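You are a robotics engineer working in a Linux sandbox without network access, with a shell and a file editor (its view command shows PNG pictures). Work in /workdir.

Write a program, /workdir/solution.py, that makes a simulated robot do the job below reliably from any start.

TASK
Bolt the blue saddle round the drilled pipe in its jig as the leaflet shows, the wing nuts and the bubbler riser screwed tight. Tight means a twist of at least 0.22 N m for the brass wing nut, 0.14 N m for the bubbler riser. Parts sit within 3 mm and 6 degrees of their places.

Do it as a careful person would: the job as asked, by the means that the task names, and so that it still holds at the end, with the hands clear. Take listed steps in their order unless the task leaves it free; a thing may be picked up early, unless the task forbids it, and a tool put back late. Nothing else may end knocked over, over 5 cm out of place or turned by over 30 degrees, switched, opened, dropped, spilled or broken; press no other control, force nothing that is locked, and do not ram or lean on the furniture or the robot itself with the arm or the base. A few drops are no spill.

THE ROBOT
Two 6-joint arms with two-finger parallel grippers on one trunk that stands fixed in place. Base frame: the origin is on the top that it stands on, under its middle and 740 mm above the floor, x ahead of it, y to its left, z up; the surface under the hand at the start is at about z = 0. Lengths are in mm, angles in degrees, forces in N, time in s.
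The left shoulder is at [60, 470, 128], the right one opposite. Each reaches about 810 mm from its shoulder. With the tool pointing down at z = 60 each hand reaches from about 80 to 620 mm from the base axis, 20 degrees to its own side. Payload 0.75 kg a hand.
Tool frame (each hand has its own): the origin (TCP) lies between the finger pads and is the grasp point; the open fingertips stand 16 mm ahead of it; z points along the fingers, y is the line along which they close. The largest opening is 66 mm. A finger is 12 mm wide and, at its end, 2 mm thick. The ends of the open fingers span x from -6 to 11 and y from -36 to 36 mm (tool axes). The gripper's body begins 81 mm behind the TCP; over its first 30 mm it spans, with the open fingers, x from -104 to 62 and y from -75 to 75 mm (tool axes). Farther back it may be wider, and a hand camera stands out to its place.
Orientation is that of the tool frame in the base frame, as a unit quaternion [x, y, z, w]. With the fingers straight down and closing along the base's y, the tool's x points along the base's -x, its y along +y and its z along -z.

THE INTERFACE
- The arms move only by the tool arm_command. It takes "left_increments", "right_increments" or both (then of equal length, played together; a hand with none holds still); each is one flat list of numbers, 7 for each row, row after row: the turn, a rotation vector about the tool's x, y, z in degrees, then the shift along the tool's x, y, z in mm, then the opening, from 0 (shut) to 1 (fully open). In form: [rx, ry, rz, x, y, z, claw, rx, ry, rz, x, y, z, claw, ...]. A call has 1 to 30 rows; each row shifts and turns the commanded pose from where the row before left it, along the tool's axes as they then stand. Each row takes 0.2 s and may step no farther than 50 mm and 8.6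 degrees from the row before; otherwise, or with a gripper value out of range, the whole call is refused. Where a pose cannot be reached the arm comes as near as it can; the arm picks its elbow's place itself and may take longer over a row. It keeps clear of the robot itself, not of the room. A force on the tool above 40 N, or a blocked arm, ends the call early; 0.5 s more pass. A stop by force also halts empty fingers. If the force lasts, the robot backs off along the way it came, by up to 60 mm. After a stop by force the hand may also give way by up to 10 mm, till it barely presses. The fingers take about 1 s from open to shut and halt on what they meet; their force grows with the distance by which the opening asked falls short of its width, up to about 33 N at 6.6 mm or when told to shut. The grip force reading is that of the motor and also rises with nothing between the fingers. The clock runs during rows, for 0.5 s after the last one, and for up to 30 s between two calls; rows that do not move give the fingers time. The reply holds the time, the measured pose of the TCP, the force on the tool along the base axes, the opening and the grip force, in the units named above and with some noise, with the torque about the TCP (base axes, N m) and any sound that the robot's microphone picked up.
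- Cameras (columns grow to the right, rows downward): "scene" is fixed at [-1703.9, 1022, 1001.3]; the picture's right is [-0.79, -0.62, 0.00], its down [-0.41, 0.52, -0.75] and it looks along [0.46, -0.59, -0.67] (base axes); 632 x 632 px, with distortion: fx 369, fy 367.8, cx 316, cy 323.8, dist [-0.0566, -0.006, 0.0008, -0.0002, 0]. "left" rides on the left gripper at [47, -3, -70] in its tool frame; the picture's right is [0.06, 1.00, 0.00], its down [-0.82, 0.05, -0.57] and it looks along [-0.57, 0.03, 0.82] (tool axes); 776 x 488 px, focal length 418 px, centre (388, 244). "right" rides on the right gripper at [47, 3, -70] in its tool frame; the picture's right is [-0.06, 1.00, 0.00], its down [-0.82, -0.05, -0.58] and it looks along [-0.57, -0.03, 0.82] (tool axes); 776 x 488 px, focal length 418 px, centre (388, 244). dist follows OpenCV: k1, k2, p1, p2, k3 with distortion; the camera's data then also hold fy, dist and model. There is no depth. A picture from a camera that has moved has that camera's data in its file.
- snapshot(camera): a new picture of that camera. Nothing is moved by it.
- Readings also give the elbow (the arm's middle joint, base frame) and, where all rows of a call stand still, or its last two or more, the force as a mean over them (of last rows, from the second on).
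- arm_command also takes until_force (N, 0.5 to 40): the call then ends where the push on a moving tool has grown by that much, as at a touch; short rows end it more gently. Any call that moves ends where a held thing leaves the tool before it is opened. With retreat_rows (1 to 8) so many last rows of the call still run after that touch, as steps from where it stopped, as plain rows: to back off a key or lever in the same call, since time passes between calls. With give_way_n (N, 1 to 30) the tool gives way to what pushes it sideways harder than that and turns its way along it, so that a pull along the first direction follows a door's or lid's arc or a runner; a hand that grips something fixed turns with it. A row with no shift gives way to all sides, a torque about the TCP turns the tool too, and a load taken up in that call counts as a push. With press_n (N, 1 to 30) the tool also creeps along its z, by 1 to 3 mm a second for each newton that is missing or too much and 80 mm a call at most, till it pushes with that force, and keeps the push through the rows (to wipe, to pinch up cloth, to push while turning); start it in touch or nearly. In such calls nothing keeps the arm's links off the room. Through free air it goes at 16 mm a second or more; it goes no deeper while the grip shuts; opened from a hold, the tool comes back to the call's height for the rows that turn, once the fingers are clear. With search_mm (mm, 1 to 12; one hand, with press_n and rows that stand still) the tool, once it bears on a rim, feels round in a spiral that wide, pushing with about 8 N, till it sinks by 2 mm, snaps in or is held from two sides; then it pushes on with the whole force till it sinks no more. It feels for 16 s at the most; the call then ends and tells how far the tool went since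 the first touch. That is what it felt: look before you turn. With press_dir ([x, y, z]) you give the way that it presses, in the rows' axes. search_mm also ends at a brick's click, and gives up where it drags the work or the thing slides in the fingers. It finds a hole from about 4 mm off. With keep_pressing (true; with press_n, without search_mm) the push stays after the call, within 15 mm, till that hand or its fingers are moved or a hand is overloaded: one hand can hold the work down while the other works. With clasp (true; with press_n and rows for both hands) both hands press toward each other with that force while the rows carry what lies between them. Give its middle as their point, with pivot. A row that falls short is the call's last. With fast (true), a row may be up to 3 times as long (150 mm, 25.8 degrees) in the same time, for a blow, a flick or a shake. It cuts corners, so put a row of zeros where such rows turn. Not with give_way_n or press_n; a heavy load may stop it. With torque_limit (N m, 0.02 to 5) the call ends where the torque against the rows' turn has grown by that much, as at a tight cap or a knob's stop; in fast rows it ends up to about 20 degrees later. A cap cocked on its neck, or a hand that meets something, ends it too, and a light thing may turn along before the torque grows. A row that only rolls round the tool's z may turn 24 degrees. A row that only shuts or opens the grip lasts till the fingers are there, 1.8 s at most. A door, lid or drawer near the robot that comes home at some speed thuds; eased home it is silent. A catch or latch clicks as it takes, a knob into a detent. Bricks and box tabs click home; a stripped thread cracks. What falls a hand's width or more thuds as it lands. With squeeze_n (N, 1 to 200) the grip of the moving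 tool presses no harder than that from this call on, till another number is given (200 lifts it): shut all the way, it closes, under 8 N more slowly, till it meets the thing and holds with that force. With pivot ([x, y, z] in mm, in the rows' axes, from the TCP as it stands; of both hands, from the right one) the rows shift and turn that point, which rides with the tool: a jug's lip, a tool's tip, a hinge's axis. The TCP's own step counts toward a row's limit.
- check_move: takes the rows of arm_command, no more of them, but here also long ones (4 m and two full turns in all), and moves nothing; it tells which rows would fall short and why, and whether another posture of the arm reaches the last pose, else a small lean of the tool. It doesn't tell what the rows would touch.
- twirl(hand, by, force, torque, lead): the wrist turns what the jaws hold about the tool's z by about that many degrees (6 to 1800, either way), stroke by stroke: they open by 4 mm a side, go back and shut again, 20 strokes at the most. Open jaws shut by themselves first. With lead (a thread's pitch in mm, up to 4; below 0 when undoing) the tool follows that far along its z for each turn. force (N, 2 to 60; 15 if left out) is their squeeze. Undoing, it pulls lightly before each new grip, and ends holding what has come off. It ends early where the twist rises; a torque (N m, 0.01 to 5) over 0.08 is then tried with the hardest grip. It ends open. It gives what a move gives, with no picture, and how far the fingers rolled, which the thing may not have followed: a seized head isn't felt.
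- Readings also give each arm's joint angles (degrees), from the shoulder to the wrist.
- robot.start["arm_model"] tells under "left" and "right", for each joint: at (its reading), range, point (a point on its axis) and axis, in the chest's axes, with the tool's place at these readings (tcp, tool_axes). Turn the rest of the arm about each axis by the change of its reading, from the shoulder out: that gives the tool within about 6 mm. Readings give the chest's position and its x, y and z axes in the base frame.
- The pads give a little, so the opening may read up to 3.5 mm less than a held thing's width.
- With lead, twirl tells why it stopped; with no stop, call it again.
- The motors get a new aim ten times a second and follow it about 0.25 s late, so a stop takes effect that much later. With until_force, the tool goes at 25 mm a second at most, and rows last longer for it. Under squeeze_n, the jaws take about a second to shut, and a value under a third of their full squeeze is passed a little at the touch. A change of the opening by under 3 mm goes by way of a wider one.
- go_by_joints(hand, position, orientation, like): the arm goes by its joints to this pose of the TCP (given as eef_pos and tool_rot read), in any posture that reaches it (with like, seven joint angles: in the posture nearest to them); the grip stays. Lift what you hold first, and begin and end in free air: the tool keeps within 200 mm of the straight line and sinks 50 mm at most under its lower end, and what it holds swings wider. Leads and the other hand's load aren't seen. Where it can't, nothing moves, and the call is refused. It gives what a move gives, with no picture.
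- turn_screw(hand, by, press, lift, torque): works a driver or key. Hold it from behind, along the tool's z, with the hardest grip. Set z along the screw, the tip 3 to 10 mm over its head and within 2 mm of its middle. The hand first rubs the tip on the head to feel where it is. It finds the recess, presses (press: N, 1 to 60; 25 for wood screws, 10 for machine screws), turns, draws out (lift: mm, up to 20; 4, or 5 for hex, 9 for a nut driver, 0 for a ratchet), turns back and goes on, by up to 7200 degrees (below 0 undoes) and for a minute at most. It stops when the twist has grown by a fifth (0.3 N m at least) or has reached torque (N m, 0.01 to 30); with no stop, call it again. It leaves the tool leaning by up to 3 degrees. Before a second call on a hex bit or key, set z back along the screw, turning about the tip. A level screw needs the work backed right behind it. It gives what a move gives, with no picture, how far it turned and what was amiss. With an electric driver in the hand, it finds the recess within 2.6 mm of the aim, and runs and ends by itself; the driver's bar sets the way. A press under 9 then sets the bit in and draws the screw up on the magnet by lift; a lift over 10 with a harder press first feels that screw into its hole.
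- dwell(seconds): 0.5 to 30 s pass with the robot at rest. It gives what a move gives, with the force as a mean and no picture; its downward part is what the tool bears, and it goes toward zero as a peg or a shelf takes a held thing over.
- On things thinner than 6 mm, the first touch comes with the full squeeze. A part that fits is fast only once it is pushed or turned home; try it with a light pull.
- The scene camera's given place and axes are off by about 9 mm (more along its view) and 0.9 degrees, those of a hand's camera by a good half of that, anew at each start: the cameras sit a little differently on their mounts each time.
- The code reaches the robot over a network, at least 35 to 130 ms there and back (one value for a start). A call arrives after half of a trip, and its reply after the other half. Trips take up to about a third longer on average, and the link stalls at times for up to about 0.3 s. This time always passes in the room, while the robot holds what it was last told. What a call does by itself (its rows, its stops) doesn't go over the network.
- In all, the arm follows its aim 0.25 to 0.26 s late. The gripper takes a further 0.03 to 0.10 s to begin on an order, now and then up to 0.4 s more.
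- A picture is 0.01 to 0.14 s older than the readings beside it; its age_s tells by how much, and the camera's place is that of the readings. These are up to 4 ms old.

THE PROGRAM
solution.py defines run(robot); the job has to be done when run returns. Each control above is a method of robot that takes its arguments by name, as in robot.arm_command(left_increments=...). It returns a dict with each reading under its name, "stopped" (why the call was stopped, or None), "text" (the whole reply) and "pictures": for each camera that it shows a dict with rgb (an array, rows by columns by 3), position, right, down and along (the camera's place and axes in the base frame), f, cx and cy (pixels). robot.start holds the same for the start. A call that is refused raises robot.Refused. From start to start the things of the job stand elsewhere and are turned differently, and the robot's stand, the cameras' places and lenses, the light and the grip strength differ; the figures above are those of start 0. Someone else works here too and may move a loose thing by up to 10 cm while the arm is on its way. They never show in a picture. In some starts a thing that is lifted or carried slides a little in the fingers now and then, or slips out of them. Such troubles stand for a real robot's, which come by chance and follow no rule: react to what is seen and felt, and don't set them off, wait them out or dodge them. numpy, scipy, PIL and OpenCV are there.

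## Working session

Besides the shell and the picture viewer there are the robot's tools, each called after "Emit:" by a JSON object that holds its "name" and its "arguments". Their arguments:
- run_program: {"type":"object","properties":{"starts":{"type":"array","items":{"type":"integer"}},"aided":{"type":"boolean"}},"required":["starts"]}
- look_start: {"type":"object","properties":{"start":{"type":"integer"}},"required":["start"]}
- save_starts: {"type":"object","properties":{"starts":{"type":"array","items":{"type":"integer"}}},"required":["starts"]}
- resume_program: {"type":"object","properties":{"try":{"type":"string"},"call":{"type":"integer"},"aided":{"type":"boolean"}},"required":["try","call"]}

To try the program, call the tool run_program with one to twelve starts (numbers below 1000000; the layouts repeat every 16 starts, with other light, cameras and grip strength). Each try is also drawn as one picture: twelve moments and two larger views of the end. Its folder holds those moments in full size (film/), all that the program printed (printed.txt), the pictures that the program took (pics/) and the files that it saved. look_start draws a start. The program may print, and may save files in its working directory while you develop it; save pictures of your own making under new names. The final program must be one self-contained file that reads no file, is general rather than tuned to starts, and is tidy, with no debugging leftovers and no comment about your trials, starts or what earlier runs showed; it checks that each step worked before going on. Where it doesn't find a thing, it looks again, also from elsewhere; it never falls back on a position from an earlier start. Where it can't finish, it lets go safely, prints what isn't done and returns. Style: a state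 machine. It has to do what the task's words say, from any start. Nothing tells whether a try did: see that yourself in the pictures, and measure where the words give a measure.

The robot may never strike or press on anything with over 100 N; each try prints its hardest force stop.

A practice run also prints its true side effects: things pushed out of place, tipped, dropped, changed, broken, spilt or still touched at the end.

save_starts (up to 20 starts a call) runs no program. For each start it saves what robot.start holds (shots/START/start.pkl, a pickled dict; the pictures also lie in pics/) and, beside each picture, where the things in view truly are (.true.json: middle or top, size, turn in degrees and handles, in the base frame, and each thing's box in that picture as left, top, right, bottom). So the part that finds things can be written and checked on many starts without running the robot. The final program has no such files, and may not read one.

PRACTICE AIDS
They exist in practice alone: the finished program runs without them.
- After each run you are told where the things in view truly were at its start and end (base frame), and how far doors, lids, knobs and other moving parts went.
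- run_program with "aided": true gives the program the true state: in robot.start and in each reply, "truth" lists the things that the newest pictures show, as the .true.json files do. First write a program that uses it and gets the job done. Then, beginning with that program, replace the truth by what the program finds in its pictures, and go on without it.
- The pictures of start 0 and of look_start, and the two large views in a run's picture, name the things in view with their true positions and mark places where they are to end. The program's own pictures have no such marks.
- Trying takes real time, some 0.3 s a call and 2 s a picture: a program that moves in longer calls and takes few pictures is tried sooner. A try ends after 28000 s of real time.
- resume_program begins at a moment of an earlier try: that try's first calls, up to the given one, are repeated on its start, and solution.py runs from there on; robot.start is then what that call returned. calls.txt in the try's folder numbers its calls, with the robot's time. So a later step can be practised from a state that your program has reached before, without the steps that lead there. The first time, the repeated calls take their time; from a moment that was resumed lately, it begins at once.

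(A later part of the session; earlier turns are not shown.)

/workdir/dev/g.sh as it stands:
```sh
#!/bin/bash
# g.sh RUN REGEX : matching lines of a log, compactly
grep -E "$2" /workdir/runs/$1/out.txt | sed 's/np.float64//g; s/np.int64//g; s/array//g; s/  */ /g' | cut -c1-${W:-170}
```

View /workdir/runs/031_start45/film.png

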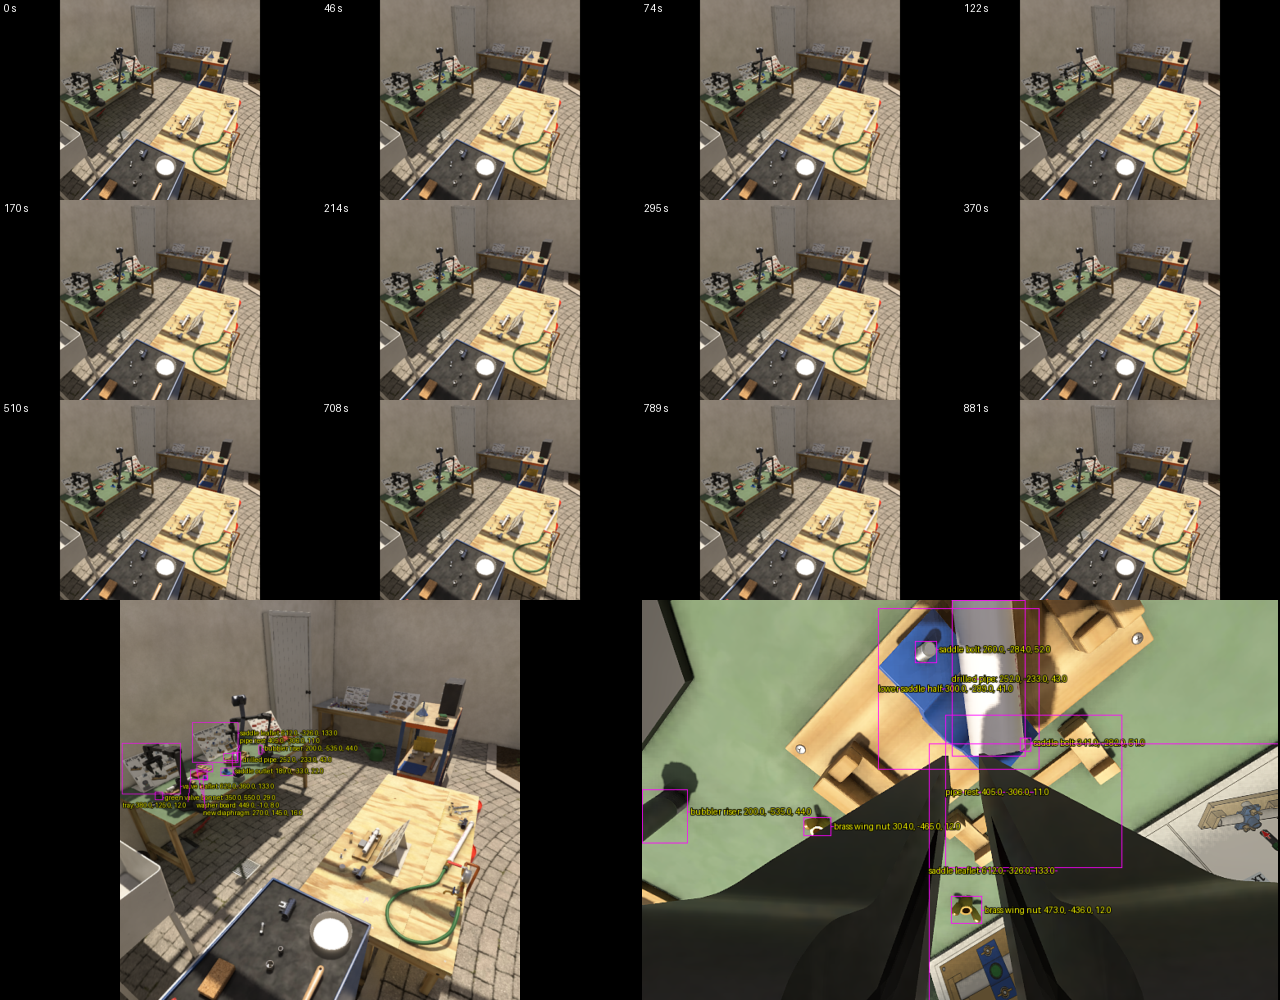

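```bash
cd /workdir && W=200 dev/g.sh 031_start45 '.' | awk '/choose pipe/{f=1} f' | grep -v '^ *at ' | cut -c1-200 | head -150
```

```text
== choose pipe @ call 139 shot 41
>> fetch pipe 192.9
 grip pipe 3.4 (([0., 0., 0.]), ([ 2.5, 0. , 11.5]), ((0), (0), (0), (0)))
 pick 16 True 0.94 0.95 [-0.28 -0.88 0.56 -0.23 1.33 -0.09]
 pick 2 True 0.91 0.91 [ 0.01 0.01 -0.18 0.09 0.12 -0. ]
 settled [-1.24 0.35 -0.68 -0.08 0.03 0.19]
 shut 32.4 32.5 [-2.16 -0.23 -0.39 -0.24 0.2 0.2 ]
 load 0.83 32.4 [ 0.16 0.15 -0.05 2.21 0.03 0.11]
>> fit pipe 208.4
 load 0.89 32.4 [ 0.11 -0.04 0.07 0.32 0.07 -0. ]
 load 0.88 32.4 [ 0.1 -0.04 -0.16 0.01 0.05 0.03]
 gate 20 (0, 0) 0 jig 0.9189611408857707 [ 0.36 0.46 22.65 -0.06 0.07 -0.08]
 load 0.89 32.4 [ 0. -0.08 -0.09 0.04 -0.14 0.01]
>> check pipe 229.9
 seated pipe 0.92 0.92 [-0.16 0.15 0.13 -0.03 10.01 0.43] [ -0.16 0.15 47.73 -7.73 7.97 -89.34] [([300.0, -290.0, 48.0], 90.0, 10, [29.0, 67.0])]
 seated bolt 0.86 0.88 [-0.51 0.29 0.03 -0.6 0.03 2.86] [-40.43 0.41 35.03 -0.38 0.46 1.58] [([340.0, -290.0, 51.0], -150.0, 0, [35.0, 66.0]), ([260.0, -290.0, 51.0], -150.0, 0, [35.0, 66.0])]
 seated bolt 0.82 0.82 [ 0.08 0.32 -0.03 -0.66 -0.32 0.21] [40.06 0.17 34.98 -0.76 -0.72 1.56] [([340.0, -290.0, 51.0], -150.0, 0, [35.0, 66.0]), ([260.0, -290.0, 51.0], -150.0, 0, [35.0, 66.0])]
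>> choose pipe 229.9
== choose grommet @ call 167 shot 48
>> fetch grommet 229.9
 grip grommet 0.8 (([ 0. , 0. , 17.5]), ([ 2.5, 0. , 11.5]), ((90), (-12), (0), (0)))
 pick 16 True 0.77 0.8 [ 0.21 0.03 -0.04 0.93 -0.19 0.55]
 pick 2 True 0.7 0.68 [ 0.2 0.27 -0.33 0.46 0. -0.17]
 settled [ 0.04 0.17 -0.16 -0.01 -0.06 0.02]
 shut 12.3 32.4 [ 0.27 1.16 1.43 0.4 -0.15 -0.08]
 load 0.65 12.3 [-1.38 0.16 -0.18 -0.38 -0.03 0.96]
>> fit grommet 246.1
 load 0.64 12.3 [-0.17 -0.09 0.04 0.17 -0.57 -0.87]
 seated pipe 0.93 0.93 [-0.27 -0.95 -0.17 -0.51 -0.3 -0.09] [ -0.45 -0.8 47.56 -7.91 7.35 -89.48] [([300.0, -290.0, 48.0], 90.0, 10, [29.0, 67.0])]
 load 0.57 12.3 [ 0.16 -0.18 -0.1 0.31 0.37 -1.06]
 gate 8.5 (0, 0) [0. 0.] jig 0.8451683938885792 [ 0.74 0.21 10.93 0.27 -0. -0.06]
 load 0.6 12.2 [-0.05 0.09 -0.13 -0.09 -0.26 0.37]
 gate 2.5 (0, 0) [0. 0.] jig 0.8266054552710911 [ 0.79 0.58 5.22 -0.38 -0.08 0.22]
 load 0.63 12.2 [-0.14 -0.04 -0.11 0.02 -0.46 -0.34]
>> check grommet 271.2
 seated grommet 0.82 0.82 [-0.25 1.88 0.16 0.87 4.58 -0.05] [ 2.16 1.2 55.96 -0.86 4.71 -44.46] [([303.0, -289.0, 67.0], 38.0, 6, [55.0, 79.0])]
 seated grommet 0.74 0.74 [ 0.35 0.05 -1.06 2.94 -0.02 44.09] [ 2.51 1.25 54.9 0.18 4.95 -0.27] [([303.0, -289.0, 67.0], 38.0, 6, [55.0, 79.0])]
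TROUBLE the grommet sits badly
>> recover grommet 279.4
>> choose grommet 285.2
== choose grommet @ call 208 shot 58
>> review grommet 285.2
>> check pipe 285.2
 seated pipe 0.95 0.95 [ 0.63 0.02 0.06 1. 0.02 -0.03] [ 0.18 -0.79 47.62 -7.12 8.14 -89.43] [([300.0, -289.0, 48.0], 90.0, 13, [28.0, 68.0])]
 seated bolt 0.76 0.76 [ 0.23 -0.38 -0.04 0.75 0.11 0.31] [-40.2 0.03 34.99 0.37 0.54 1.89] [([340.0, -290.0, 51.0], -150.0, 0, [35.0, 66.0]), ([260.0, -290.0, 51.0], -150.0, 0, [35.0, 66.0])]
 seated bolt 0.72 0.73 [ 0.14 -0.45 -0.02 0.55 0.33 0.08] [40.2 -0.29 34.96 -0.19 -0.41 1.64] [([340.0, -290.0, 51.0], -150.0, 0, [35.0, 66.0]), ([260.0, -290.0, 51.0], -150.0, 0, [35.0, 66.0])]
>> choose pipe 285.2
== choose grommet @ call 209 shot 59
>> fetch grommet 285.2
 grip grommet 0.1 (([ 0. , 0. , 17.5]), ([ 2.5, 0. , 11.5]), ((60), (0), (0), (0)))
 pick 16 True 0.81 0.84 [-0.26 0.04 0.59 0.27 0.41 -2.71]
 pick 2 True 0.81 0.82 [ 0.05 -0.02 0.18 0.02 -0.15 -2.21]
 settled [ 0.68 0.78 0.11 0.02 0.27 -0.25]
 shut 12.4 33.4 [ 0.87 0.54 -0.42 0. 0.02 -0.42]
 load 0.69 12.4 [ 0.19 -0.16 0.15 0.43 0.29 -0.14]
>> fit grommet 300.2
 load 0.57 12.4 [-0.11 -0.05 0.03 0.16 -0.5 -0.38]
 seated pipe 0.89 0.89 [-0.88 0.84 0.24 -1.08 0.46 -0.08] [ -0.68 0.06 47.86 -8.34 7.68 -89.57] [([300.0, -290.0, 48.0], 90.0, 10, [28.0, 67.0])]
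 load 0.59 12.4 [ 0.06 0.05 -0.04 -0.03 0.16 -0.06]
 gate 8.5 (0, 0) [0. 0.] jig 0.8325787111469781 [ 0.13 0.08 9.91 -0.06 -0.06 -0.05]
 load 0.58 12.4 [ 0.01 0.01 -0.15 -0.11 -0.2 0.07]
 gate 2.5 (0, 0) [0. 0.] jig 0.8124490256199319 [ 0.53 0.08 4.17 0.05 -0.29 -0.09]
 load 0.52 12.4 [-0.12 0.04 -0.07 -0.15 -0.45 -0.31]
>> check grommet 331.7
 seated grommet 0.39 0.39 [ 1.37 -1.05 0.13 -4.29 -5.53 0.03] [ 3.63 -0.89 55.93 -3.67 -5.98 -14.64] [([303.0, -290.0, 67.0], 29.0, 10, [54.0, 80.0])]
 seated grommet 0.74 0.74 [-0.86 -0.13 -1.08 1.3 9.32 13.76] [ 1.41 0.07 54.72 0.27 9.38 -0.89] [([303.0, -290.0, 67.0], 29.0, 10, [54.0, 80.0])]
 seated bolt 0.71 0.71 [-0.44 -0.16 0.01 0.08 -0.56 -2.34] [-40.65 -0.13 35. 0.44 -0.03 -0.45] [([340.0, -290.0, 51.0], -150.0, 0, [35.0, 66.0]), ([260.0, -290.0, 51.0], -150.0, 0, [35.0, 66.0])]
 seated bolt 0.67 0.72 [-0.32 0.11 -0.03 0.22 -0.39 -0.39] [39.88 -0.17 34.93 0.01 -0.81 1.25] [([340.0, -290.0, 51.0], -150.0, 0, [35.0, 66.0]), ([260.0, -290.0, 51.0], -150.0, 0, [35.0, 66.0])]
>> choose grommet 339.8
== choose saddle outlet @ call 252 shot 69
>> true_pipe saddle outlet 339.8
 ink 0.024 0.0 17
 roll 0.0 0.06187164886443952 0.95 [([300.0, -290.0, 48.0], 90.0, 11, [28.0, 67.0])]
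>> choose saddle outlet 345.8
== choose saddle outlet @ call 255 shot 70
>> fetch saddle outlet 345.8
 grip saddle outlet 0.1 (([ 0., 0., 37.]), ([2.5, 0. , 8. ]), ((0), (0), (0), (0)))
 pick 16 True 0.81 0.82 [-0.28 -0.68 -0.22 -0.08 -0.06 -0.05]
 pick 2 True 0.78 0.75 [ 0.01 -0.04 0.14 0.02 -0.02 0.01]
 settled [ 0.25 -0.11 -0.65 0.04 0.12 -0.63]
 shut 28.2 32.9 [ 0.34 -0. -0.45 0.04 0.12 -0.63]
 load 0.74 28.2 [-0.13 -0.06 -0.25 0.11 -0.01 0.03]
>> fit saddle outlet 360.1
 load 0.77 28.2 [-0.02 0.02 0.03 -0.02 0.01 0.03]
 load 0.75 28.2 [ 0.03 -0.01 -0.03 0.02 0.04 -0.01]
 gate 16.9 (0, 0) 0 jig 0.831215570134037 [ 0.64 0.36 18.72 -0.01 0.14 -0.09]
 load 0.74 28.2 [-0. -0. 0. 0. -0.02 0. ]
 gate 7 (0, 0) [1.2 0.01] jig 0.8541591826481055 [ 1.34 0.12 8.55 -0.05 -0.05 -0.38]
 load 0.76 28.1 [ 0.03 0.05 0.01 -0.08 0.07 -0.02]
 gate 7 (0, 0) [1.2 0.01] jig 0.8278051030784086 [ 2.01 0.13 9.54 0.13 -0.07 -0.28]
 load 0.75 28.1 [ 0.13 0.06 -0.06 -0.09 0.22 -0.04]
 gate 7 (0.8, 0) [1.2 0.01] jig 0.8456037386979319 [ 2.39 0.76 9.03 -0.01 0.1 -0.4 ]
 load 0.75 28.1 [ 0.55 0.18 -0.12 -0.33 0.95 -0.07]
 gate 7 (-0.8, 0) [1.2 0.01] jig 0.8663503230808505 [0.92 0.63 8.9 0.1 0.11 0.12]
 load 0.77 28.1 [ 0.19 0.01 -0.05 -0.02 0.34 -0.02]
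 gate 7 (0, 0.8) [1.2 0.01] jig 0.8683530742721383 [1.28 1.1 8.58 0.09 0.12 0.13]
 load 0.74 28.2 [ 1.73 0.03 -0.3 -0.07 3.09 -0.02]
 gate 7 (0, -0.8) [1.2 0.01] jig 0.8496349400907542 [ 1.65 -0.75 9.7 0.13 -0.01 -0.34]
 load 0.76 28.1 [ 0.27 0.03 -0.09 -0.04 0.47 -0.02]
 gate 7 (1.4, 0) [1.2 0.01] jig 0.8486199630509389 [ 2.88 0.68 9.58 0.25 0.24 -0.32]
 load 0.76 28.2 [ 1.33 0.11 -0.34 -0.21 2.39 -0.03]
 gate 7 (-1.4, 0) [1.2 0.01] jig 0.8679018225163702 [ 0.17 -0. 9.17 0.05 -0.11 -0.14]
TROUBLE the saddle outlet does not go in
>> recover saddle outlet 471.3
>> set_down saddle outlet 473.8
 rest [179.06 -25.67 0. -0. 0. 90.84] 3.4150945850063763e-06
 load 0.75 28.2 [ 1.32 0. -0.4 -0. 2.25 -0. ]
>> choose saddle outlet 485.6
== choose saddle outlet @ call 369 shot 84
>> review saddle outlet 485.6
>> check grommet 485.6
 seated grommet 0.0 0.0 [ 0. 0. 0. -0. 0. 0.] [ 1.41 0.07 54.72 0.27 9.38 -0.89] []
 seated grommet 0.76 0.76 [ 0.24 0.15 0.38 0.66 10.23 2.47] [ 1.66 0.22 55.09 0.84 19.61 1.63] [([305.0, -290.0, 66.0], 36.0, 21, [51.0, 81.0])]
TROUBLE the grommet sits badly
>> recover grommet 494.4
>> choose grommet 499.8
== choose grommet @ call 378 shot 87
>> review grommet 499.8
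>> check pipe 499.8
 seated pipe 0.95 0.95 [ 0.74 0.01 -0.45 0.58 0.01 -0.14] [ 0.06 0.06 47.41 -7.88 8.15 -89.66] [([300.0, -289.0, 48.0], 90.0, 13, [28.0, 68.0])]
 seated bolt 0.7 0.72 [ 0.95 0.19 -0.06 0.11 0.97 0.16] [-39.69 0.04 34.94 0.56 0.94 -0.29] [([340.0, -290.0, 51.0], -150.0, 0, [35.0, 66.0]), ([260.0, -290.0, 51.0], -150.0, 0, [35.0, 66.0])]
 seated bolt 0.76 0.76 [ 0.68 -0.23 0.01 -0.12 0.62 -0.81] [40.56 -0.41 34.94 -0.1 -0.19 0.44] [([340.0, -290.0, 51.0], -150.0, 0, [35.0, 66.0]), ([260.0, -290.0, 51.0], -150.0, 0, [35.0, 66.0])]
>> choose pipe 499.8
== choose grommet @ call 379 shot 88
>> fetch grommet 499.8
 grip grommet 0.4 (([ 0. , 0. , 17.5]), ([ 2.5, 0. , 11.5]), ((356.7143522642325), (-12.0), (0.0), (0.0)))
 pick 16 True 0.79 0.82 [ 0. 0.16 0.78 -0.94 -0.62 -0.65]
 pick 2 True 0.72 0.71 [-0.02 -0.22 0.07 0.72 0.02 2.56]
 settled [-0.12 -0.36 -0.69 -0.21 0.37 -0.06]
 shut 12.5 33.0 [-0.08 0.64 -0.64 0.13 0.36 -0.09]
 load 0.56 12.5 [-0.59 0.15 0.34 -0.23 -2.69 0.44]
>> fit grommet 516.5
 load 0.61 12.5 [ 0.03 -0.13 0.14 0.15 0.29 -0.75]
 seated pipe 0.92 0.92 [-0.49 0.42 0.31 -0.49 2.42 0.02] [ -0.42 0.49 47.72 -10.13 9.7 -89.55] [([300.0, -289.0, 48.0], 90.0, 13, [28.0, 68.0])]
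 load 0.59 12.5 [-0.01 0.06 0.09 -0.09 0.12 0.06]
 gate 8.5 (0, 0) [-0. -0.] jig 0.908474555476655 [0.54 0.27 9.93 0.09 0.17 0.09]
 load 0.57 12.5 [ 0.04 0.04 -0. -0.09 0.1 0.22]
 gate 2.5 (0, 0) [-0. -0.] jig 0.8986190331592484 [ 0.43 -0.05 3.91 -0.12 0.11 -0.21]
 load 0.55 12.5 [-0.1 0.02 -0.03 -0.1 -0.28 0.37]
 ! 409 stopped in row 3 (right hand): the held thing left the tool; the commanded pose is now the measured one ["right joints allow a turn about the tool's z of: [190.0, -150.0]", 'stopped in row 3 (r
>> check grommet 546.9
 seated grommet 0.75 0.75 [-0.08 -0.25 0.88 -0.7 -2.5 -0.05] [ 3.15 0.32 56.68 -1.97 -1.87 59.5 ] [([303.0, -289.0, 68.0], 90.0, 2, [57.0, 79.0])]
 seated bolt 0.79 0.79 [-0.1 -0.22 -0.01 0.32 -0.49 0.87] [-39.8 -0.18 34.93 0.87 0.45 0.59] [([340.0, -290.0, 51.0], -150.0, 0, [35.0, 66.0]), ([260.0, -290.0, 51.0], -150.0, 0, [35.0, 66.0])]
 seated bolt 0.78 0.78 [-0.31 -0.16 -0.06 0.3 -0.3 1.4 ] [40.24 -0.57 34.88 0.2 -0.5 1.84] [([340.0, -290.0, 51.0], -150.0, 0, [35.0, 66.0]), ([260.0, -290.0, 51.0], -150.0, 0, [35.0, 66.0])]
>> choose grommet 546.9
== choose saddle outlet @ call 412 shot 96
>> true_pipe saddle outlet 546.9
 ink 0.033 0.0 0
 roll 0.0 0.4869278610178185 0.95 [([300.0, -289.0, 48.0], 90.0, 12, [28.0, 68.0])]
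>> choose saddle outlet 551.8
```

```bash
cd /workdir && cat dev/t87.py && cd dev && python3 t87.py 031_start45 '[70,96]'; cd ..; for s in 48 52 85 54 56; do echo == $s; W=200 dev/g.sh 031_start$s 'ink| roll |along|seated pipe' | cut -c1-170; done
```

```text
from lib import *
run=sys.argv[1];V,L=load('/workdir/runs/'+run)
ims=[]
for i in eval(sys.argv[2]):
    im=cv2.imread(V[i]['file']);cv2.putText(im,str(i),(5,20),0,.7,(0,255,255),2);ims.append(im)
while len(ims)%2: ims.append(ims[0]*0)
cv2.imwrite('/workdir/v/a.png',np.vstack([np.hstack(ims[k:k+2]) for k in range(0,len(ims),2)]))
== 48
 seated pipe 0.96 0.96 [-0.49 -0.99 -0.02 -0.38 4.08 -0.28] [-0.5 -0.99 47.58 2.94 3.47 89.63] [([299.0, -191.0, 48.0], 90.0, 4, [30.0, 66.0])]
 seated pipe 0.97 0.97 [-0.65 -0.21 0.33 -0.05 -0.05 -0.12] [-1.15 -1.19 47.91 2.87 3.47 89.51] [([299.0, -191.0, 48.0], 90.0, 4, [30.0, 66.0])]
 ink 0.065 0.0 68
 roll 2.3895673995628215 -1.1865961180180307 0.97 [([299.0, -191.0, 48.0], 90.0, 3, [30.0, 66.0])]
 ink 0.074 0.0 68
 roll 2.730202725628544 -1.1865961180180307 0.97 [([300.0, -191.0, 48.0], 90.0, 4, [30.0, 66.0])]
== 52
 seated pipe 0.96 0.96 [ 1.29 0.25 0.18 -0.32 2.32 -0.02] [ 1.28 0.27 47.78 1.54 2.09 89.97] [([301.0, -190.0, 48.0], -90.0, 2, [31.0, 65.0])]
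 seated pipe 0.95 0.95 [ 0.17 -0. 0.24 -0.03 0. -0.03] [ 1.45 0.27 48.02 1.52 2.11 89.94] [([301.0, -190.0, 48.0], -90.0, 2, [31.0, 65.0])]
 ink 0.053 0.0 68
 roll 4.947635019117264 0.27081902784448175 0.97 [([301.0, -189.0, 48.0], -90.0, 3, [30.0, 65.0])]
 along 0.6873155209775206
 ink 0.05 0.0 68
 roll 0.39736469509082184 0.6873155209775206 0.97 [([300.0, -190.0, 48.0], -90.0, 2, [31.0, 65.0])]
 ink 0.053 0.0 68
 roll 3.332700616802555 0.6873155209775206 0.97 [([301.0, -190.0, 48.0], -90.0, 1, [31.0, 65.0])]
== 85
 seated pipe 0.95 0.95 [ 1.02 0.04 -0.38 -0.13 3.49 0.3 ] [ 1.02 0.05 47.22 2.6 2.87 89.94] [([301.0, -190.0, 48.0], -90.0, 3, [30.0, 66.0])]
 seated pipe 0.95 0.95 [ 0.03 -0. -0.22 0.39 -0. -0.06] [ 1.06 0.05 47. 2.91 2.57 89.9 ] [([301.0, -190.0, 48.0], -90.0, 3, [30.0, 66.0])]
 ink 0.062 0.0 68
 roll 9.860049799782061 0.05233071551279522 0.96 [([301.0, -189.0, 48.0], -90.0, 9, [29.0, 67.0])]
 along 0.13115255919115754
 ink 0.056 0.0 68
 roll 0.47686156778446076 0.13115255919115754 0.96 [([300.0, -190.0, 48.0], -90.0, 0, [31.0, 65.0])]
 ink 0.05 0.0 68
 roll 2.5556995452914038 0.13115255919115754 0.96 [([300.0, -190.0, 48.0], -90.0, 2, [31.0, 65.0])]
== 54
 seated pipe 0.95 0.95 [ 0.45 0.55 -0.46 -0.22 -8.48 -0.19] [ 0.44 0.56 47.14 -6.68 -6.64 89.79] [([300.0, -189.0, 48.0], -90.0, 8, [29.0, 67.0])]
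 seated pipe 0.92 0.92 [-0.03 0. -0.31 0.29 -0.01 0.06] [ 0.41 0.56 46.83 -6.45 -6.88 89.83] [([300.0, -189.0, 48.0], -90.0, 8, [29.0, 67.0])]
 ink 0.067 0.002 68
 roll -4.599207728828823 0.5576718907117879 0.94 [([300.0, -189.0, 48.0], -90.0, 6, [30.0, 66.0])]
 along -0.0940127559235222
 ink 0.077 0.002 68
 roll -0.43967903627706306 -0.0940127559235222 0.94 [([299.0, -190.0, 48.0], -90.0, 2, [31.0, 65.0])]
 ink 0.076 0.003 68
 roll -2.1549029591753026 -0.0940127559235222 0.95 [([300.0, -189.0, 48.0], -90.0, 4, [30.0, 66.0])]
== 56
 seated pipe 0.97 0.97 [ 1.24 -1.43 -0.13 -0.15 7.21 -0.33] [ 1.25 -1.43 47.47 5.54 5.77 89.82] [([301.0, -191.0, 48.0], -90.0, 7, [29.0, 67.0])]
 seated pipe 0.96 0.96 [-0.06 -0. -0.51 0.34 -0. 0.06] [ 1.19 -1.43 46.95 5.81 5.51 89.9 ] [([301.0, -191.0, 48.0], -90.0, 7, [29.0, 67.0])]
 ink 0.049 0.0 68
 roll 11.385444328157583 -1.4314335656866604 0.91 [([301.0, -191.0, 48.0], -90.0, 10, [29.0, 67.0])]
 along -1.1324284883471307
 ink 0.066 0.0 68
 roll 0.42973764421404326 -1.1324284883471307 0.97 [([300.0, -191.0, 48.0], -90.0, 1, [31.0, 65.0])]
 ink 0.067 0.0 68
 roll 1.2078983293581942 -1.1324284883471307 0.97 [([300.0, -191.0, 48.0], -90.0, 0, [31.0, 65.0])]
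```

View /workdir/v/a.png

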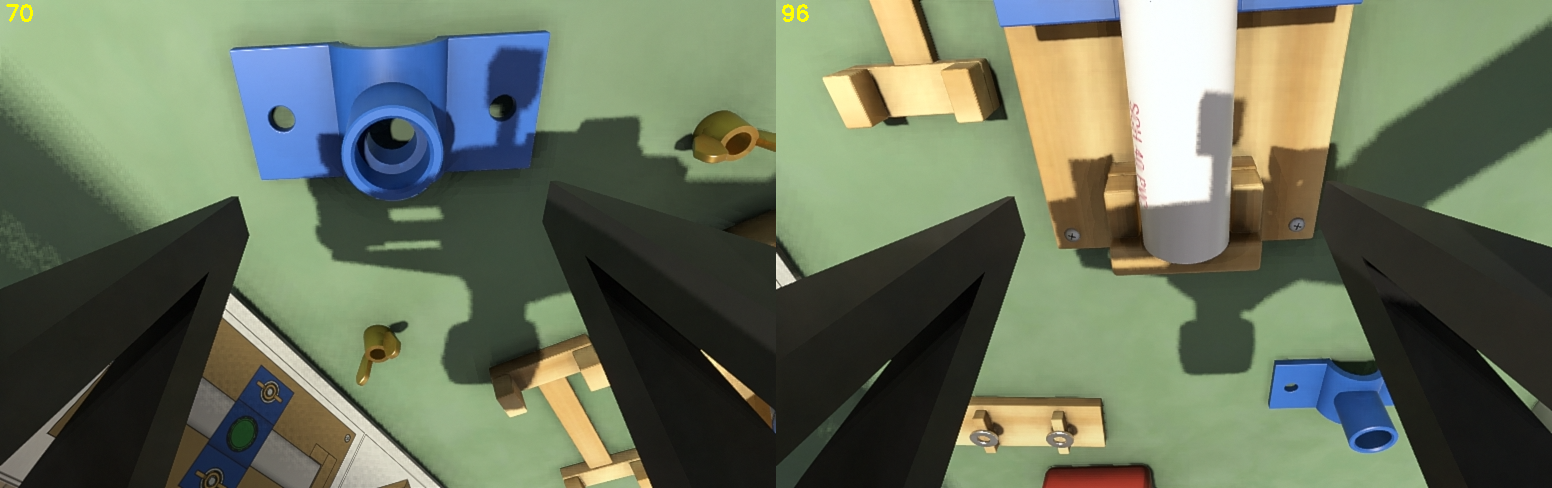

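```bash
cd /workdir && W=200 dev/g.sh 031_start45 '.' | awk '/call 412/{f=1} f' | grep -v '^ *at \|seated bolt\|^ load' | cut -c1-200 | sed -n '14,90p'
```

```text
 pick 2 True 0.75 0.72 [-0.03 -0.04 0.08 0.07 -0.01 0.01]
 settled [-0.41 0.63 0.62 -0.12 0.04 0.05]
 shut 28.1 33.1 [-0.21 1.04 0.63 -0.12 0.04 0.06]
>> fit saddle outlet 600.6
 gate 16.9 (0, 0) 0 jig 0.8254120100368315 [ 0.43 0.11 18.49 -0.03 0.08 -0.44]
 gate 7 (0, 0) [1.2 0.44] jig 0.8222042038855146 [ 1.66 0.9 9.58 0.25 0.03 -0.65]
 gate 7 (0, 0) [1.2 0.44] jig 0.7943441515850638 [ 1.41 1.14 9.44 0.25 -0.01 0.2 ]
 gate 7 (0.8, 0) [1.2 0.44] jig 0.80953266457041 [2.12 0.64 9.9 0.01 0.1 0.24]
 gate 7 (-0.8, 0) [1.2 0.44] jig 0.8391313003825477 [1.17 0.96 9.14 0.3 0.15 0.39]
 gate 7 (0, 0.8) [1.2 0.44] jig 0.7669703086980197 [ 2.01 1.55 9.25 -0.3 0. 1.07]
 gate 7 (0, -0.8) [1.2 0.44] jig 0.8303765514376821 [ 1.62 0.29 9.73 0.18 0.14 -0.03]
 gate 7 (1.4, 0) [1.2 0.44] jig 0.8135325257747775 [ 2.87 0.93 9.75 0.3 0.27 -0.22]
 gate 7 (-1.4, 0) [1.2 0.44] jig 0.87324530731036 [ 0.7 0.94 9.6 0.12 -0.13 0.17]
TROUBLE the saddle outlet does not go in
>> recover saddle outlet 709.3
>> set_down saddle outlet 711.9
 rest [179.06 -25.67 0. 0. -0. 89.37] 3.52019892386405e-06
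>> choose saddle outlet 724.0
== choose saddle outlet @ call 546 shot 117
>> review saddle outlet 724.0
>> check grommet 724.0
 seated grommet 0.0 0.0 [-0. 0. 0. -0. -0. -0.] [ 3.15 0.32 56.68 -1.97 -1.87 59.5 ] []
 seated grommet 0.72 0.72 [ -1.73 -0.29 -2.12 -7.82 16.98 -64.99] [ 1.41 0.06 54.56 -0.66 17.11 -5.6 ] [([304.0, -290.0, 67.0], 97.0, 18, [53.0, 80.0])]
TROUBLE the grommet sits badly
>> recover grommet 733.3
>> choose grommet 739.2
== choose grommet @ call 555 shot 120
>> review grommet 739.2
>> check pipe 739.2
 seated pipe 0.95 0.95 [ 0.29 0. -0.63 0.02 0. 0.04] [ -0.13 0.48 47.09 -10.12 9.71 -89.51] [([300.0, -290.0, 48.0], 90.0, 11, [28.0, 67.0])]
 hole 0.59 [ 0. 0. 0. -24. -0. 0.]
 seated pipe 0.94 0.94 [-0.02 -0.01 -0.13 -0.07 11.35 -0.04] [ -0.15 0.48 46.96 -18.89 18.72 -88.47] [([300.0, -290.0, 48.0], 90.0, 11, [28.0, 67.0])]
TROUBLE the pipe sits badly
>> recover pipe 749.8
>> choose pipe 755.0
== choose pipe @ call 564 shot 123
>> review pipe 755.0
>> check lower saddle half 755.0
 seated lower saddle half 0.87 0.87 [-0.17 -0.28 0.23 0.7 0.2 -0.23] [ -0.12 -0.53 25.39 0.74 0.58 -90. ] [([300.0, -290.0, 36.0], 90.0, 0, [26.0, 46.0])]
>> choose lower saddle half 755.0
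== choose pipe @ call 565 shot 124
>> fetch pipe 755.0
 grip pipe 14.6 (([-42., 0., 0.]), ([ 2.5, 0. , 11.5]), ((180), (0), (-12), (0)))
 pick 16 True 0.96 0.97 [ 0.12 -1.35 0.17 0.65 0.41 -0.17]
 pick 2 True 0.95 0.94 [-0.03 0.44 0.04 -0.29 -0.94 0.06]
 settled [ 0.02 -0.75 -0.45 -0.37 0.09 -0.15]
 shut 32.0 32.7 [ 0.33 -0.46 -0.35 -0.29 0.01 -0.16]
>> fit pipe 772.8
 slid? 0.44 0.34 [-2.96 -1.24 9.2 0.92 -4.2 -0.86]
 gate 20 (0, 0) 0 jig 0.8701929555085772 [ 0.62 -0.28 21.85 -0.05 0.09 -0.18]
 slid? 0.5 0.58 [-2.45 0.78 2.73 0.02 -2.43 0.75]
>> check pipe 811.4
 seated pipe 0.54 0.54 [-0.42 -0.01 1.39 0.62 0.02 -0.15] [ -0.42 -0. 48.99 0.48 0.49 -89.56] [([299.0, -291.0, 58.0], 89.0, 23, [25.0, 90.0])]
 hole 0.58 [-6. -0. 0. 16. 0. -0.]
 seated pipe 0.74 0.74 [-1.48 2.99 9.17 -5.83 -9.89 -0.53] [ -1.43 3.02 56.77 2.9 -12.42 -89.6 ] [([299.0, -291.0, 58.0], 89.0, 23, [25.0, 90.0])]
TROUBLE the pipe sits badly
>> recover pipe 821.9
>> choose pipe 827.2
== choose pipe @ call 614 shot 133
>> review pipe 827.2
>> check lower saddle half 827.2
 seated lower saddle half 0.91 0.91 [-0.16 0.33 -0.09 0.09 0.76 0.03] [ -0.27 -0.2 25.29 0.22 1.26 -89.98] [([300.0, -290.0, 36.0], 90.0, 0, [26.0, 46.0])]
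>> choose lower saddle half 827.2
== choose pipe @ call 615 shot 134
>> fetch pipe 827.2
 grip pipe 7.0 (([0., 0., 0.]), ([ 2.5, 0. , 11.5]), ((180), (0), (0), (0)))
 pick 16 True 0.73 0.74 [ 0.04 0.91 0.19 -0.2 -2.68 0.19]
 pick 2 True 0.7 0.72 [-0.26 1.15 -0.15 -0.03 0.26 -0.03]
 settled [-0.03 0.75 0.04 0.13 0.08 -0.44]
 shut 32.7 33.1 [ 0.45 0.23 -0.48 -0.2 0.09 -0.31]
>> fit pipe 844.5
 gate 20 (0, 0) 0 jig 0.8694209286890973 [ 0.4 0.61 21.42 0.06 -0.22 -0.21]
 ! 643 stopped in row 11 (right hand): the arm was blocked; the commanded pose is now the measured one ["right joints allow a turn about the tool's z of: [100.0, -250.0]", 'stops so far: 1', 'stopped 
TROUBLE the arm was stopped
>> give_up pipe 876.3
Not done: pipe, grommet, saddle outlet, washer, washer, wing nut, wing nut, bubbler riser - the arm was stopped
 rest [179.06 -25.67 16.71 0.03 -6.04 179.67] 3.8526650975704837
```

```bash
cd /workdir && W=200 dev/g.sh 031_start52 '.' | awk '/choose wing nut/{f=1} f' | grep -v '^ *at \|seated bolt\|seated saddle' | cut -c1-190 | head -120
```

```text
== choose wing nut @ call 428 shot 110
>> fetch wing nut 574.1
 grip wing nut 2.8 (([0., 0., 6.]), ([ 2.5, 0. , 13. ]), ((0), (12), (0), (0)))
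 pick 16 True 0.74 0.76 [-0.15 0.2 -0.12 0.28 0.12 -0.03]
 pick 2 True 0.74 0.77 [-0.08 -0.01 0.71 -0.14 0.57 -0.01]
 settled [ 1.13 -0.34 -0.14 -0.54 0.16 0.17]
 shut 13.3 27.3 [ 0.9 0.05 -0.28 -0.31 0.26 0.31]
 load 0.71 13.3 [ 0.24 0.02 -0.12 0.13 -0.34 0.01]
>> fit wing nut 592.0
 load 0.7 13.3 [-0.06 0.12 -0.27 -0.31 -0.34 -0.09]
 load 0.66 13.3 [ 0.02 0.02 -0.09 -0.07 -0.16 -0.04]
 gate 10 (0, 0) [ 0. -0.] jig 0.6572416481069829 [ 0.04 -0.01 11.44 -0.19 0.19 -0.23]
 regrip 13.3 [ -0.67 -0.42 5.65 -0.79 0.11 -178.08] [([340.0, -190.0, 75.0], -178.0, 0, [64.0, 87.0])]
 drive True 3.5 160.1 [-0.02, 0.09, 0.07] [2.0, 1.2, 2.0] [ 0.42 -0.7 4.52] 13.3 [([340.0, -190.0, 74.0], -114.0, 1, [63.0, 86.0])]
>> check wing nut 622.7
 seated wing nut 0.7 0.77 [ 0.8 0.19 -0.32 -0.07 -0.02 4.97] [ 40.42 0.11 62.88 -0.02 -0.08 -110.14] [([190.0, -471.0, 12.0], 137.0, 0, [0.0, 23.0]), ([340.0, -190.0, 74.0], -110.0, 0, [63.0
>> choose wing nut 622.7
== choose wing nut @ call 460 shot 116
>> fetch wing nut 622.7
 grip wing nut inf None
 grip wing nut 26.8 (([-12.72, 0.15, 18.65]), ([ 2.5 , 0. , 10.79]), ((-118.16408248007596), (9.657737853320219), (15.249675159573549), 0))
 pick 16 True 0.83 0.85 [ 0.23 -0.65 0.27 0.07 0.35 -0.13]
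 pick 2 True 0.78 0.76 [ 0.08 -0.11 0.39 0.14 -0.03 0.05]
 settled [ 0.75 -0.54 0. 0.07 0.19 -0.08]
 shut 8.2 27.2 [ 0.85 -0.54 0.1 0.07 0.19 -0.08]
TROUBLE the wing nut is not in the hand
>> recover wing nut 642.3
>> choose wing nut 646.0
== choose wing nut @ call 507 shot 118
>> fetch wing nut 646.0
>> find wing nut 646.0
 hint wing nut [ 186.48 -478.45 -0.18 -0.02 -0.13 29.46] 0 0.81 0.68
 found wing nut [(([ 186.72, -478.98, -0.06, 0.08, 0.12, 29.38]), 0, (0.8))]
>> fetch wing nut 674.0
 grip wing nut inf None
 grip wing nut 29.9 (([12.45, 0.1 , 16.99]), ([ 2.5 , 0. , 12.71]), ((-47.46518742701707), (6.513332686896545), (-33.416570461138676), 0))
 pick 16 True 0.75 0.77 [ 0.37 0.09 0.2 -0.16 -0.32 0.29]
 pick 2 True 0.75 0.74 [-0.01 -0.08 -0.14 0.03 -0.15 0.07]
 settled [ 0.01 -0.71 -0.9 -0.25 0.37 -0.66]
 shut 1.9 26.6 [-0.3 -0.71 -0.7 -0.17 0.21 -0.75]
TROUBLE the wing nut is not in the hand
>> recover wing nut 694.0
>> choose wing nut 697.4
== choose wing nut @ call 589 shot 126
>> fetch wing nut 697.4
>> find wing nut 697.4
 hint wing nut [ 178.7 -476.29 0.3 0.06 -0.14 165.57] 0 0.86 0.69
 found wing nut [(([ 178.92, -476.8 , 0.29, 0.08, -0.19, 165.5 ]), 0, (0.86))]
>> fetch wing nut 726.1
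 grip wing nut inf None
 grip wing nut 29.9 (([-12.26, 0.04, 16.66]), ([ 2.5 , 0. , 13.09]), ((-129.23018534576676), (13.049612387721455), (31.56897387764435), 0))
 pick 16 True 0.79 0.82 [ 0.26 -0.36 0.12 -0.18 -0.07 -0.01]
 pick 2 True 0.79 0.79 [-0.29 0.32 -0.99 -0.12 0.01 0.09]
 settled [ 0.1 -0.3 -0.35 -0.21 0.63 -0.37]
 shut 2.2 26.8 [ 0.49 -0.19 -0.57 -0.17 0.48 -0.33]
TROUBLE the wing nut is not in the hand
>> recover wing nut 742.5
>> choose wing nut 746.2
== choose wing nut @ call 645 shot 134
>> fetch wing nut 746.2
>> find wing nut 746.2
 hint wing nut [ 174.73 -480.26 0.18 0.02 -0.07 33.43] 0 0.88 0.66
 found wing nut [(([ 175.01, -480.78, -0.22, 0.01, 0.1 , 33.27]), 0, (0.87))]
>> fetch wing nut 776.2
 grip wing nut inf None
 grip wing nut 35.5 (([13.48, 0.07, 20.11]), ([ 2.5 , 0. , 13.45]), ((132.0324694412296), (-23.34798432179219), (25.319922945234133), 0))
 pick 16 True 0.79 0.82 [ 0.05 -0.17 0.15 0.27 -0.02 0.27]
 pick 2 True 0.77 0.76 [ 0.32 0.13 0.26 0.17 -0.13 -0.04]
 settled [ 0.26 0.22 -0.54 -0.1 0.7 0.54]
 shut 2.4 27.3 [-0.14 0.12 -0.64 -0.1 0.7 0.54]
TROUBLE the wing nut is not in the hand
>> recover wing nut 798.5
>> choose wing nut 801.9
== choose wing nut @ call 740 shot 142
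>> fetch wing nut 801.9
>> find wing nut 801.9
 hint wing nut [ 166.17 -475.34 0.17 0.03 0.01 11.78] 0 0.81 0.64
 found wing nut [(([ 166.68, -475.79, 0.16, 0.12, 0.01, 11.87]), 0, (0.88))]
>> fetch wing nut 831.8
 grip wing nut inf None
 grip wing nut 32.7 (([10.77, 0.02, 16.31]), ([ 2.5 , 0. , 13.61]), ((-11.257113963403015), (17.551825191501187), (-4.061609992234263), 0))
 pick 16 True 0.8 0.84 [ 0.39 -0.35 -0.25 -0.23 -0.14 0.25]
 pick 2 True 0.78 0.75 [ 0.01 -0.03 -0.58 -0.05 0.05 -0.04]
 settled [-0.22 -0.92 -1. -0.3 0.77 -0.38]
 shut 2.1 27.2 [-0.63 -0.52 -1.11 -0.18 0.77 -0.39]
 slid? 0.09 0.33 [-15.21 1.49 7.79 -2.45 -36.82 -0.57]
 load 0.33 2.3 [-15.21 1.49 7.79 -2.45 -36.82 -0.57]
>> set_down wing nut 849.2
 rest [ 394.51 -404.62 0.65 2.17 -4.08 11.82] 4.613513820753055
 slid? 0.04 0.21 [-18.81 -1.41 2.07 1.34 -33.03 7.75]
 load 0.21 2.2 [-18.81 -1.41 2.07 1.34 -33.03 7.75]
>> choose wing nut 863.3
== choose wing nut @ call 796 shot 152
>> fetch wing nut 863.3
>> find wing nut 863.3
 hint wing nut [ 419.68 -403.63 5.6 85.97 0.99 -157.34] 57 0.78 0.81
 found wing nut [(([ 419.83, -403.94, 5.61, 85.29, 0.46, -157.74]), 57, (0.77))]
>> fetch wing nut 890.4
 grip wing nut 8.2 (([0., 0., 6.]), ([ 2.5, 0. , 13. ]), ((180), (30), (0), (0)))
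 pick 16 False 0.72 0.74 [-0.06 -0.04 -0.19 -0.18 0.8 -0.13]
 pick 2 False 0.75 0.79 [-0.17 -0.07 0.44 0.2 -0.28 0.1 ]
 settled [ 0.58 0.03 -0.27 -0.14 0.24 -0.02]
 shut 13.4 26.9 [-0.23 0.13 -0.77 0.07 0.46 -0.44]
 load 0.73 13.4 [-0.04 0.01 0.26 0.17 -0.06 0.37]
>> fit wing nut 904.8
 load 0.68 13.4 [-0.09 0.01 0.08 0.05 -0.43 -0.23]
 load 0.7 13.4 [-0.09 0.03 0.12 -0.17 0.01 -0.15]
 gate 10 (0, 0) [ 0. -0.] jig 0.9085759086474731 [ 0.09 -0.03 12.1 0.02 0.03 0.1 ]
 regrip 13.2 [ 1.37 0.43 5.35 0.21 -0.4 -132.25] [([260.0, -190.0, 75.0], 48.0, 0, [64.0, 87.0]), ([340.0, -190.0, 74.0], -110.0, 0, [63.0, 86.0])]
 drive True 3.5 160.1 [-0.08, 0.09, 0.07] [1.4, 0.8, 1.9] [ 0.74 -0.03 3.4 ] 13.2 [([260.0, -191.0, 74.0], 75.0, 2, [62.0, 86.0]), ([340.0, -190.0, 74.0], -110.0, 0, [63.0, 86.0])]
>> check wing nut 937.8
 seated wing nut 0.64 0.72 [ 0.24 -0.33 -0.14 -0.83 -0.1 5.87] [-39.58 -0.04 63.06 -0.47 -0.82 -99.63] [([260.0, -190.0, 74.0], 80.0, 0, [63.0, 86.0]), ([340.0, -190.0, 74.0], -110.0, 0, [63
>> choose wing nut 937.8
== choose wing nut @ call 842 shot 164
>> true_pipe wing nut 937.8
 ink 0.053 0.0 68
 roll 3.332700616802555 0.6873155209775206 0.97 [([301.0, -190.0, 48.0], -90.0, 1, [31.0, 65.0])]
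>> choose wing nut 943.8
== choose wing nut @ call 845 shot 165
>> tighten wing nut 943.8
```

```bash
cd /workdir && for r in $(ls runs | grep -E 'start(4|20|36|52|68)$'); do echo == $r; W=200 dev/g.sh $r 'grip wing nut|found wing nut' | cut -c1-190 | head -4; done; cat dev/t102.py | head -40; sed -n 1,80p dev/lib.py
```

```text
== 016_start4
 found wing nut [(([ 185.45, -473.52, 0.14, 0.04, -0.03, 136.87]), (0.79)), (([ 205.43, -240.9 , -0.37, 0.05, 0.06, 164.15]), (0.76))]
== 026_start20
 found wing nut [(([ 188.08, -475.09, -0.3 , -0.17, 0.01, 136.58]), (0.88)), (([ 207.31, -242.01, -0.62, -0.15, 0.02, 164.09]), (0.84))]
 grip wing nut 3.7 (([0., 0., 6.]), ([ 2.5, 0. , 13. ]), ((0), (12), (0), (0)))
 grip wing nut 4.1 (([0., 0., 6.]), ([ 2.5, 0. , 13. ]), ((180), (24), (0), (0)))
 grip wing nut 4.1 (([0., 0., 6.]), ([ 2.5, 0. , 13. ]), ((180), (24), (0), (0)))
== 027_start20
== 028_start36
 found wing nut [(([ 205.89, -241.43, -0.85, -0.09, 0.07, 164.22]), (0.82)), (([ 186.74, -474.53, -0.4 , -0.14, 0.02, 136.7 ]), (0.8))]
== 031_start52
 found wing nut [(([ 205.98, -242.5 , -0.46, -0.19, 0.15, 164.18]), (0.82)), (([ 185.79, -475.19, -0.34, -0.01, -0.07, 136.86]), (0.82))]
 grip wing nut 2.8 (([0., 0., 6.]), ([ 2.5, 0. , 13. ]), ((0), (12), (0), (0)))
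 grip wing nut inf None
 grip wing nut 26.8 (([-12.72, 0.15, 18.65]), ([ 2.5 , 0. , 10.79]), ((-118.16408248007596), (9.657737853320219), (15.249675159573549), 0))
"""grip feasibility of small parts that lie about the jig"""
from lib import *
import lib,time,io,contextlib
Arm.allows=lambda *a:True
rng=np.random.default_rng(1)
run='030_start43';S=pickle.load(open(f'/workdir/runs/{run}/states.pkl','rb'))
for kind,name in ((BOLTS,'bolt'),(GROMMETS,'grommet'),(WASHERS,'washer'),(NUTS,'wing nut')):
    call=[k for k in sorted(S) if S[k][0]=='choose '+name][1 if name=='bolt' else 0]
    J=job_at(run,call);H=J.hand;others=[t for t in H.things if not(t.kind and t.kind.name==name and t.seat is None)];sp=Space(others)
    jig=H.jig.pose;n=0;res=[]
    while n<int(sys.argv[1]):
        rests=kind.fallen+[pose()]
        p=jig@pose(rng.uniform(-60,60),rng.uniform(-80,80),16 if rng.random()<.75 or kind is BOLTS else 45.2 if kind is GROMMETS else 54.4)@rests[rng.integers(len(rests))]
        t=Thing(kind.mesh,p,kind);c=apply(p,kind.mesh.cloud);loc=apply(inv(jig),t.middle)
        if loc[2]>45 and not(22<abs(loc[0])<50 and abs(loc[1])<22): continue
        P=sp.points.T;P=P[norm(P-t.middle)<kind.size+3];P=P[P[:,2]>c[:,2].min()+1.5]
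        if len(P) and (apply(inv(p),P)@kind.mesh.hull[:,:3].T+kind.mesh.hull[:,3]).max(1).min()<0: continue
        if loc[2]<40 and kind is not BOLTS and abs(loc[1])<24 and abs(loc[0])<30: continue
        if norm(np.abs(loc[:2])-[40,0])<13 and loc[2]<40: continue
        n+=1;t0=time.time()
        with contextlib.redirect_stdout(io.StringIO()):
            a=choose_grip(H.arm,sp,t,t.grips(),lambda g:0,[]);pp=t.pinches() if not a else []
            b=a or choose_grip(H.arm,sp,t,pp,lambda g:0,[])
        res.append((bool(a),bool(b)))
        if not a: print('  ',name,loc.round(),round(lean_of(p)),len(pp),b and (round(b.width,1),round(b.depth,1),round(lean_of(p@b.tool@DOWN))),round(time.time()-t0,1))
    print(name,np.mean(res,0))
import glob,sys,os
sys.path.insert(0,'/workdir/dev')
for _f in sorted(glob.glob('/workdir/src/[a-y]_*.py')): exec(compile(open(_f).read(),_f,'exec'))
from data import *
from sheet import sheet
np.set_printoptions(suppress=True,linewidth=170,precision=2)
def pic(v):
    d=dict(v['cam']);d['rgb']=cv2.imread(v['file'])[...,::-1]
    return Picture(d)
def draw(p,items,scale=2,box=None,pad=15,gain=1.0,spacing=3):
    """items: (mesh,t)"""
    im=cv2.resize(np.clip(p.rgb[...,::-1]*float(gain),0,255).astype(np.uint8),None,fx=scale,fy=scale,interpolation=cv2.INTER_CUBIC);allp=[]
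    for k,(m,t) in enumerate(items):
        o=Outline(p,m,t,[it for j,it in enumerate(items) if j!=k],spacing)
        if not len(o.points): continue
        px,_=o.place(t)
        if k==0: allp.append(px)
        for u in (px+.5)*scale-.5: cv2.circle(im,(int(round(u[0]*8)),int(round(u[1]*8))),6,[(0,0,255),(255,0,255),(0,255,255),(255,255,0)][k%4],-1,cv2.LINE_AA,3)
    if box=='auto' and allp:
        a=np.concatenate(allp);box=[*np.maximum(a.min(0)-pad,0),*(a.max(0)+pad)]
    if box is not None and box!='auto':
        b=[max(0,int(x*scale)) for x in box];im=im[b[1]:b[3],b[0]:b[2]]
    return im
def shape_ba(build,P,free,pics,ts,reaches=(3,2,1.5,1,1,1),pose_info=None,others=None,sig=1.0,spacing=3):
    """ts: poses of the object in each camera; each is refined freely (with a weak prior)."""
    P=dict(P);ts=list(ts);n=len(free);P0=dict(P);t0=list(ts)
    for reach in reaches:
        M=build(P);dM=[(build({**P,k:P[k]+.01}).points-M.points)/.01 for k in free]
        H=np.eye(n)/sig**2;g=np.array([P0[k]-P[k] for k in free])/sig**2;blocks=[];rms=[]
        for j,(p,t) in enumerate(zip(pics,ts)):
            o=Outline(p,M,t,others[j] if others else (),spacing)
            if len(o.points)<5: blocks.append(None);continue
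            px,nr=o.place(t);off,cl=p.edges_near(px,nr,reach)
            f=lambda pts,tt:(p.project(apply(tt,pts))*nr).sum(1)
            b,Jp=slopes(lambda x:f(o.points,nudged(t,x)),np.zeros(6))
            e=M.ends[o.edges]
            Js=np.stack([(f(o.points+.01*(d[e[:,0]]*(1-o.share)+d[e[:,1]]*o.share),t)-b)/.01 for d in dM],1)
            w=o.weights*cl/(1+(off/(.55*reach))**2);rms.append(np.sqrt((w*off**2).sum()/w.sum()))
            I=np.eye(6)*.01 if pose_info is None else pose_info
            A=Jp.T@(Jp*w[:,None])+I;B=Jp.T@(Js*w[:,None]);c=Jp.T@(w*off)+I@gap(t0[j],t)
            H+=Js.T@(Js*w[:,None])-B.T@np.linalg.solve(A,B);g+=Js.T@(w*off)-B.T@np.linalg.solve(A,c);blocks.append((A,B,c))
        d=np.linalg.solve(H,g)
        for k,x in zip(free,d): P[k]+=x
        ts=[t if b is None else nudged(t,np.linalg.solve(b[0],b[2]-b[1]@d)) for t,b in zip(ts,blocks)]
    print('rms',round(np.mean(rms),3),{k:round(float(P[k]),2) for k in P})
    return P,ts
def dark_blind(p):
    p.blind=cv2.dilate(cv2.morphologyEx((p.smooth.max(2)-p.smooth.min(2)<12).astype(np.uint8)*(p.smooth.max(2)<75),cv2.MORPH_OPEN,np.ones((15,15))),np.ones((9,9)))>0
    return p
def offline(run,x=None):
    """registered pictures of a run, the calibration and all truth seen"""
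    V,L=load(run)
    if x is None: x=pickle.load(open(run+'/cal.pkl','rb'))
    A=Arm.__new__(Arm);A.offsets,A.mount,A.base=Calibration.chain(x);C=Calibration(A);C.x=x
    P=[A.develop(dict(v['cam'],rgb=cv2.imread(v['file'])[...,::-1]),v['opening']) for v in V if v['side']=='right']
    T={}
    for n,k,r in L:
        for o in r.get('truth') or []: T.setdefault((o['name'],*np.round(o['centre'][:2],-1)),o)
    return A,C,P,list(T.values())
import io
class _Log: pass
class _U(pickle.Unpickler):
    def persistent_load(s,k): return globals().get('Trouble' if k[1]=='Gone' else k[1])
    def find_class(s,m,n): return globals()[n] if n in globals() and not m.startswith(('numpy','builtins')) else super().find_class(m,n)
def truth(n): return ''
def checkpoint(*a): pass
def job_at(run,call=None):
    """the checkpointed Job of a run (the last one by default)"""
    exec(compile(open('/workdir/src/z_job.py').read(),'z_job','exec'),globals())
    S=pickle.load(open(f'/workdir/runs/{run}/states.pkl','rb'))
    return _U(io.BytesIO(S[call or max(S)][1])).load()
def shots(run,J,ids):
    V,L=load('/workdir/runs/'+run);out=[]
    for i in ids:
        v=V[i];p=J.hand.arm.develop(dict(v['cam'],rgb=cv2.imread(v['file'])[...,::-1]),v['opening']);p.truth=v['truth'] or [];p.index=i;out.append(p)
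    return out
def crop(p,point,mm,items=(),size=350,gain=1.0,spacing=4,label=''):
    c=apply(p.view,point);u=p.project(c);r=mm*p.f/max(c[2],10)
    im=draw(p,[(t.mesh,p.view@t.pose) for t in items],4,gain=gain,spacing=spacing)
    M=np.array([[size/8/r,0,-(u[0]-r)*size/2/r],[0,size/8/r,-(u[1]-r)*size/2/r]])
```

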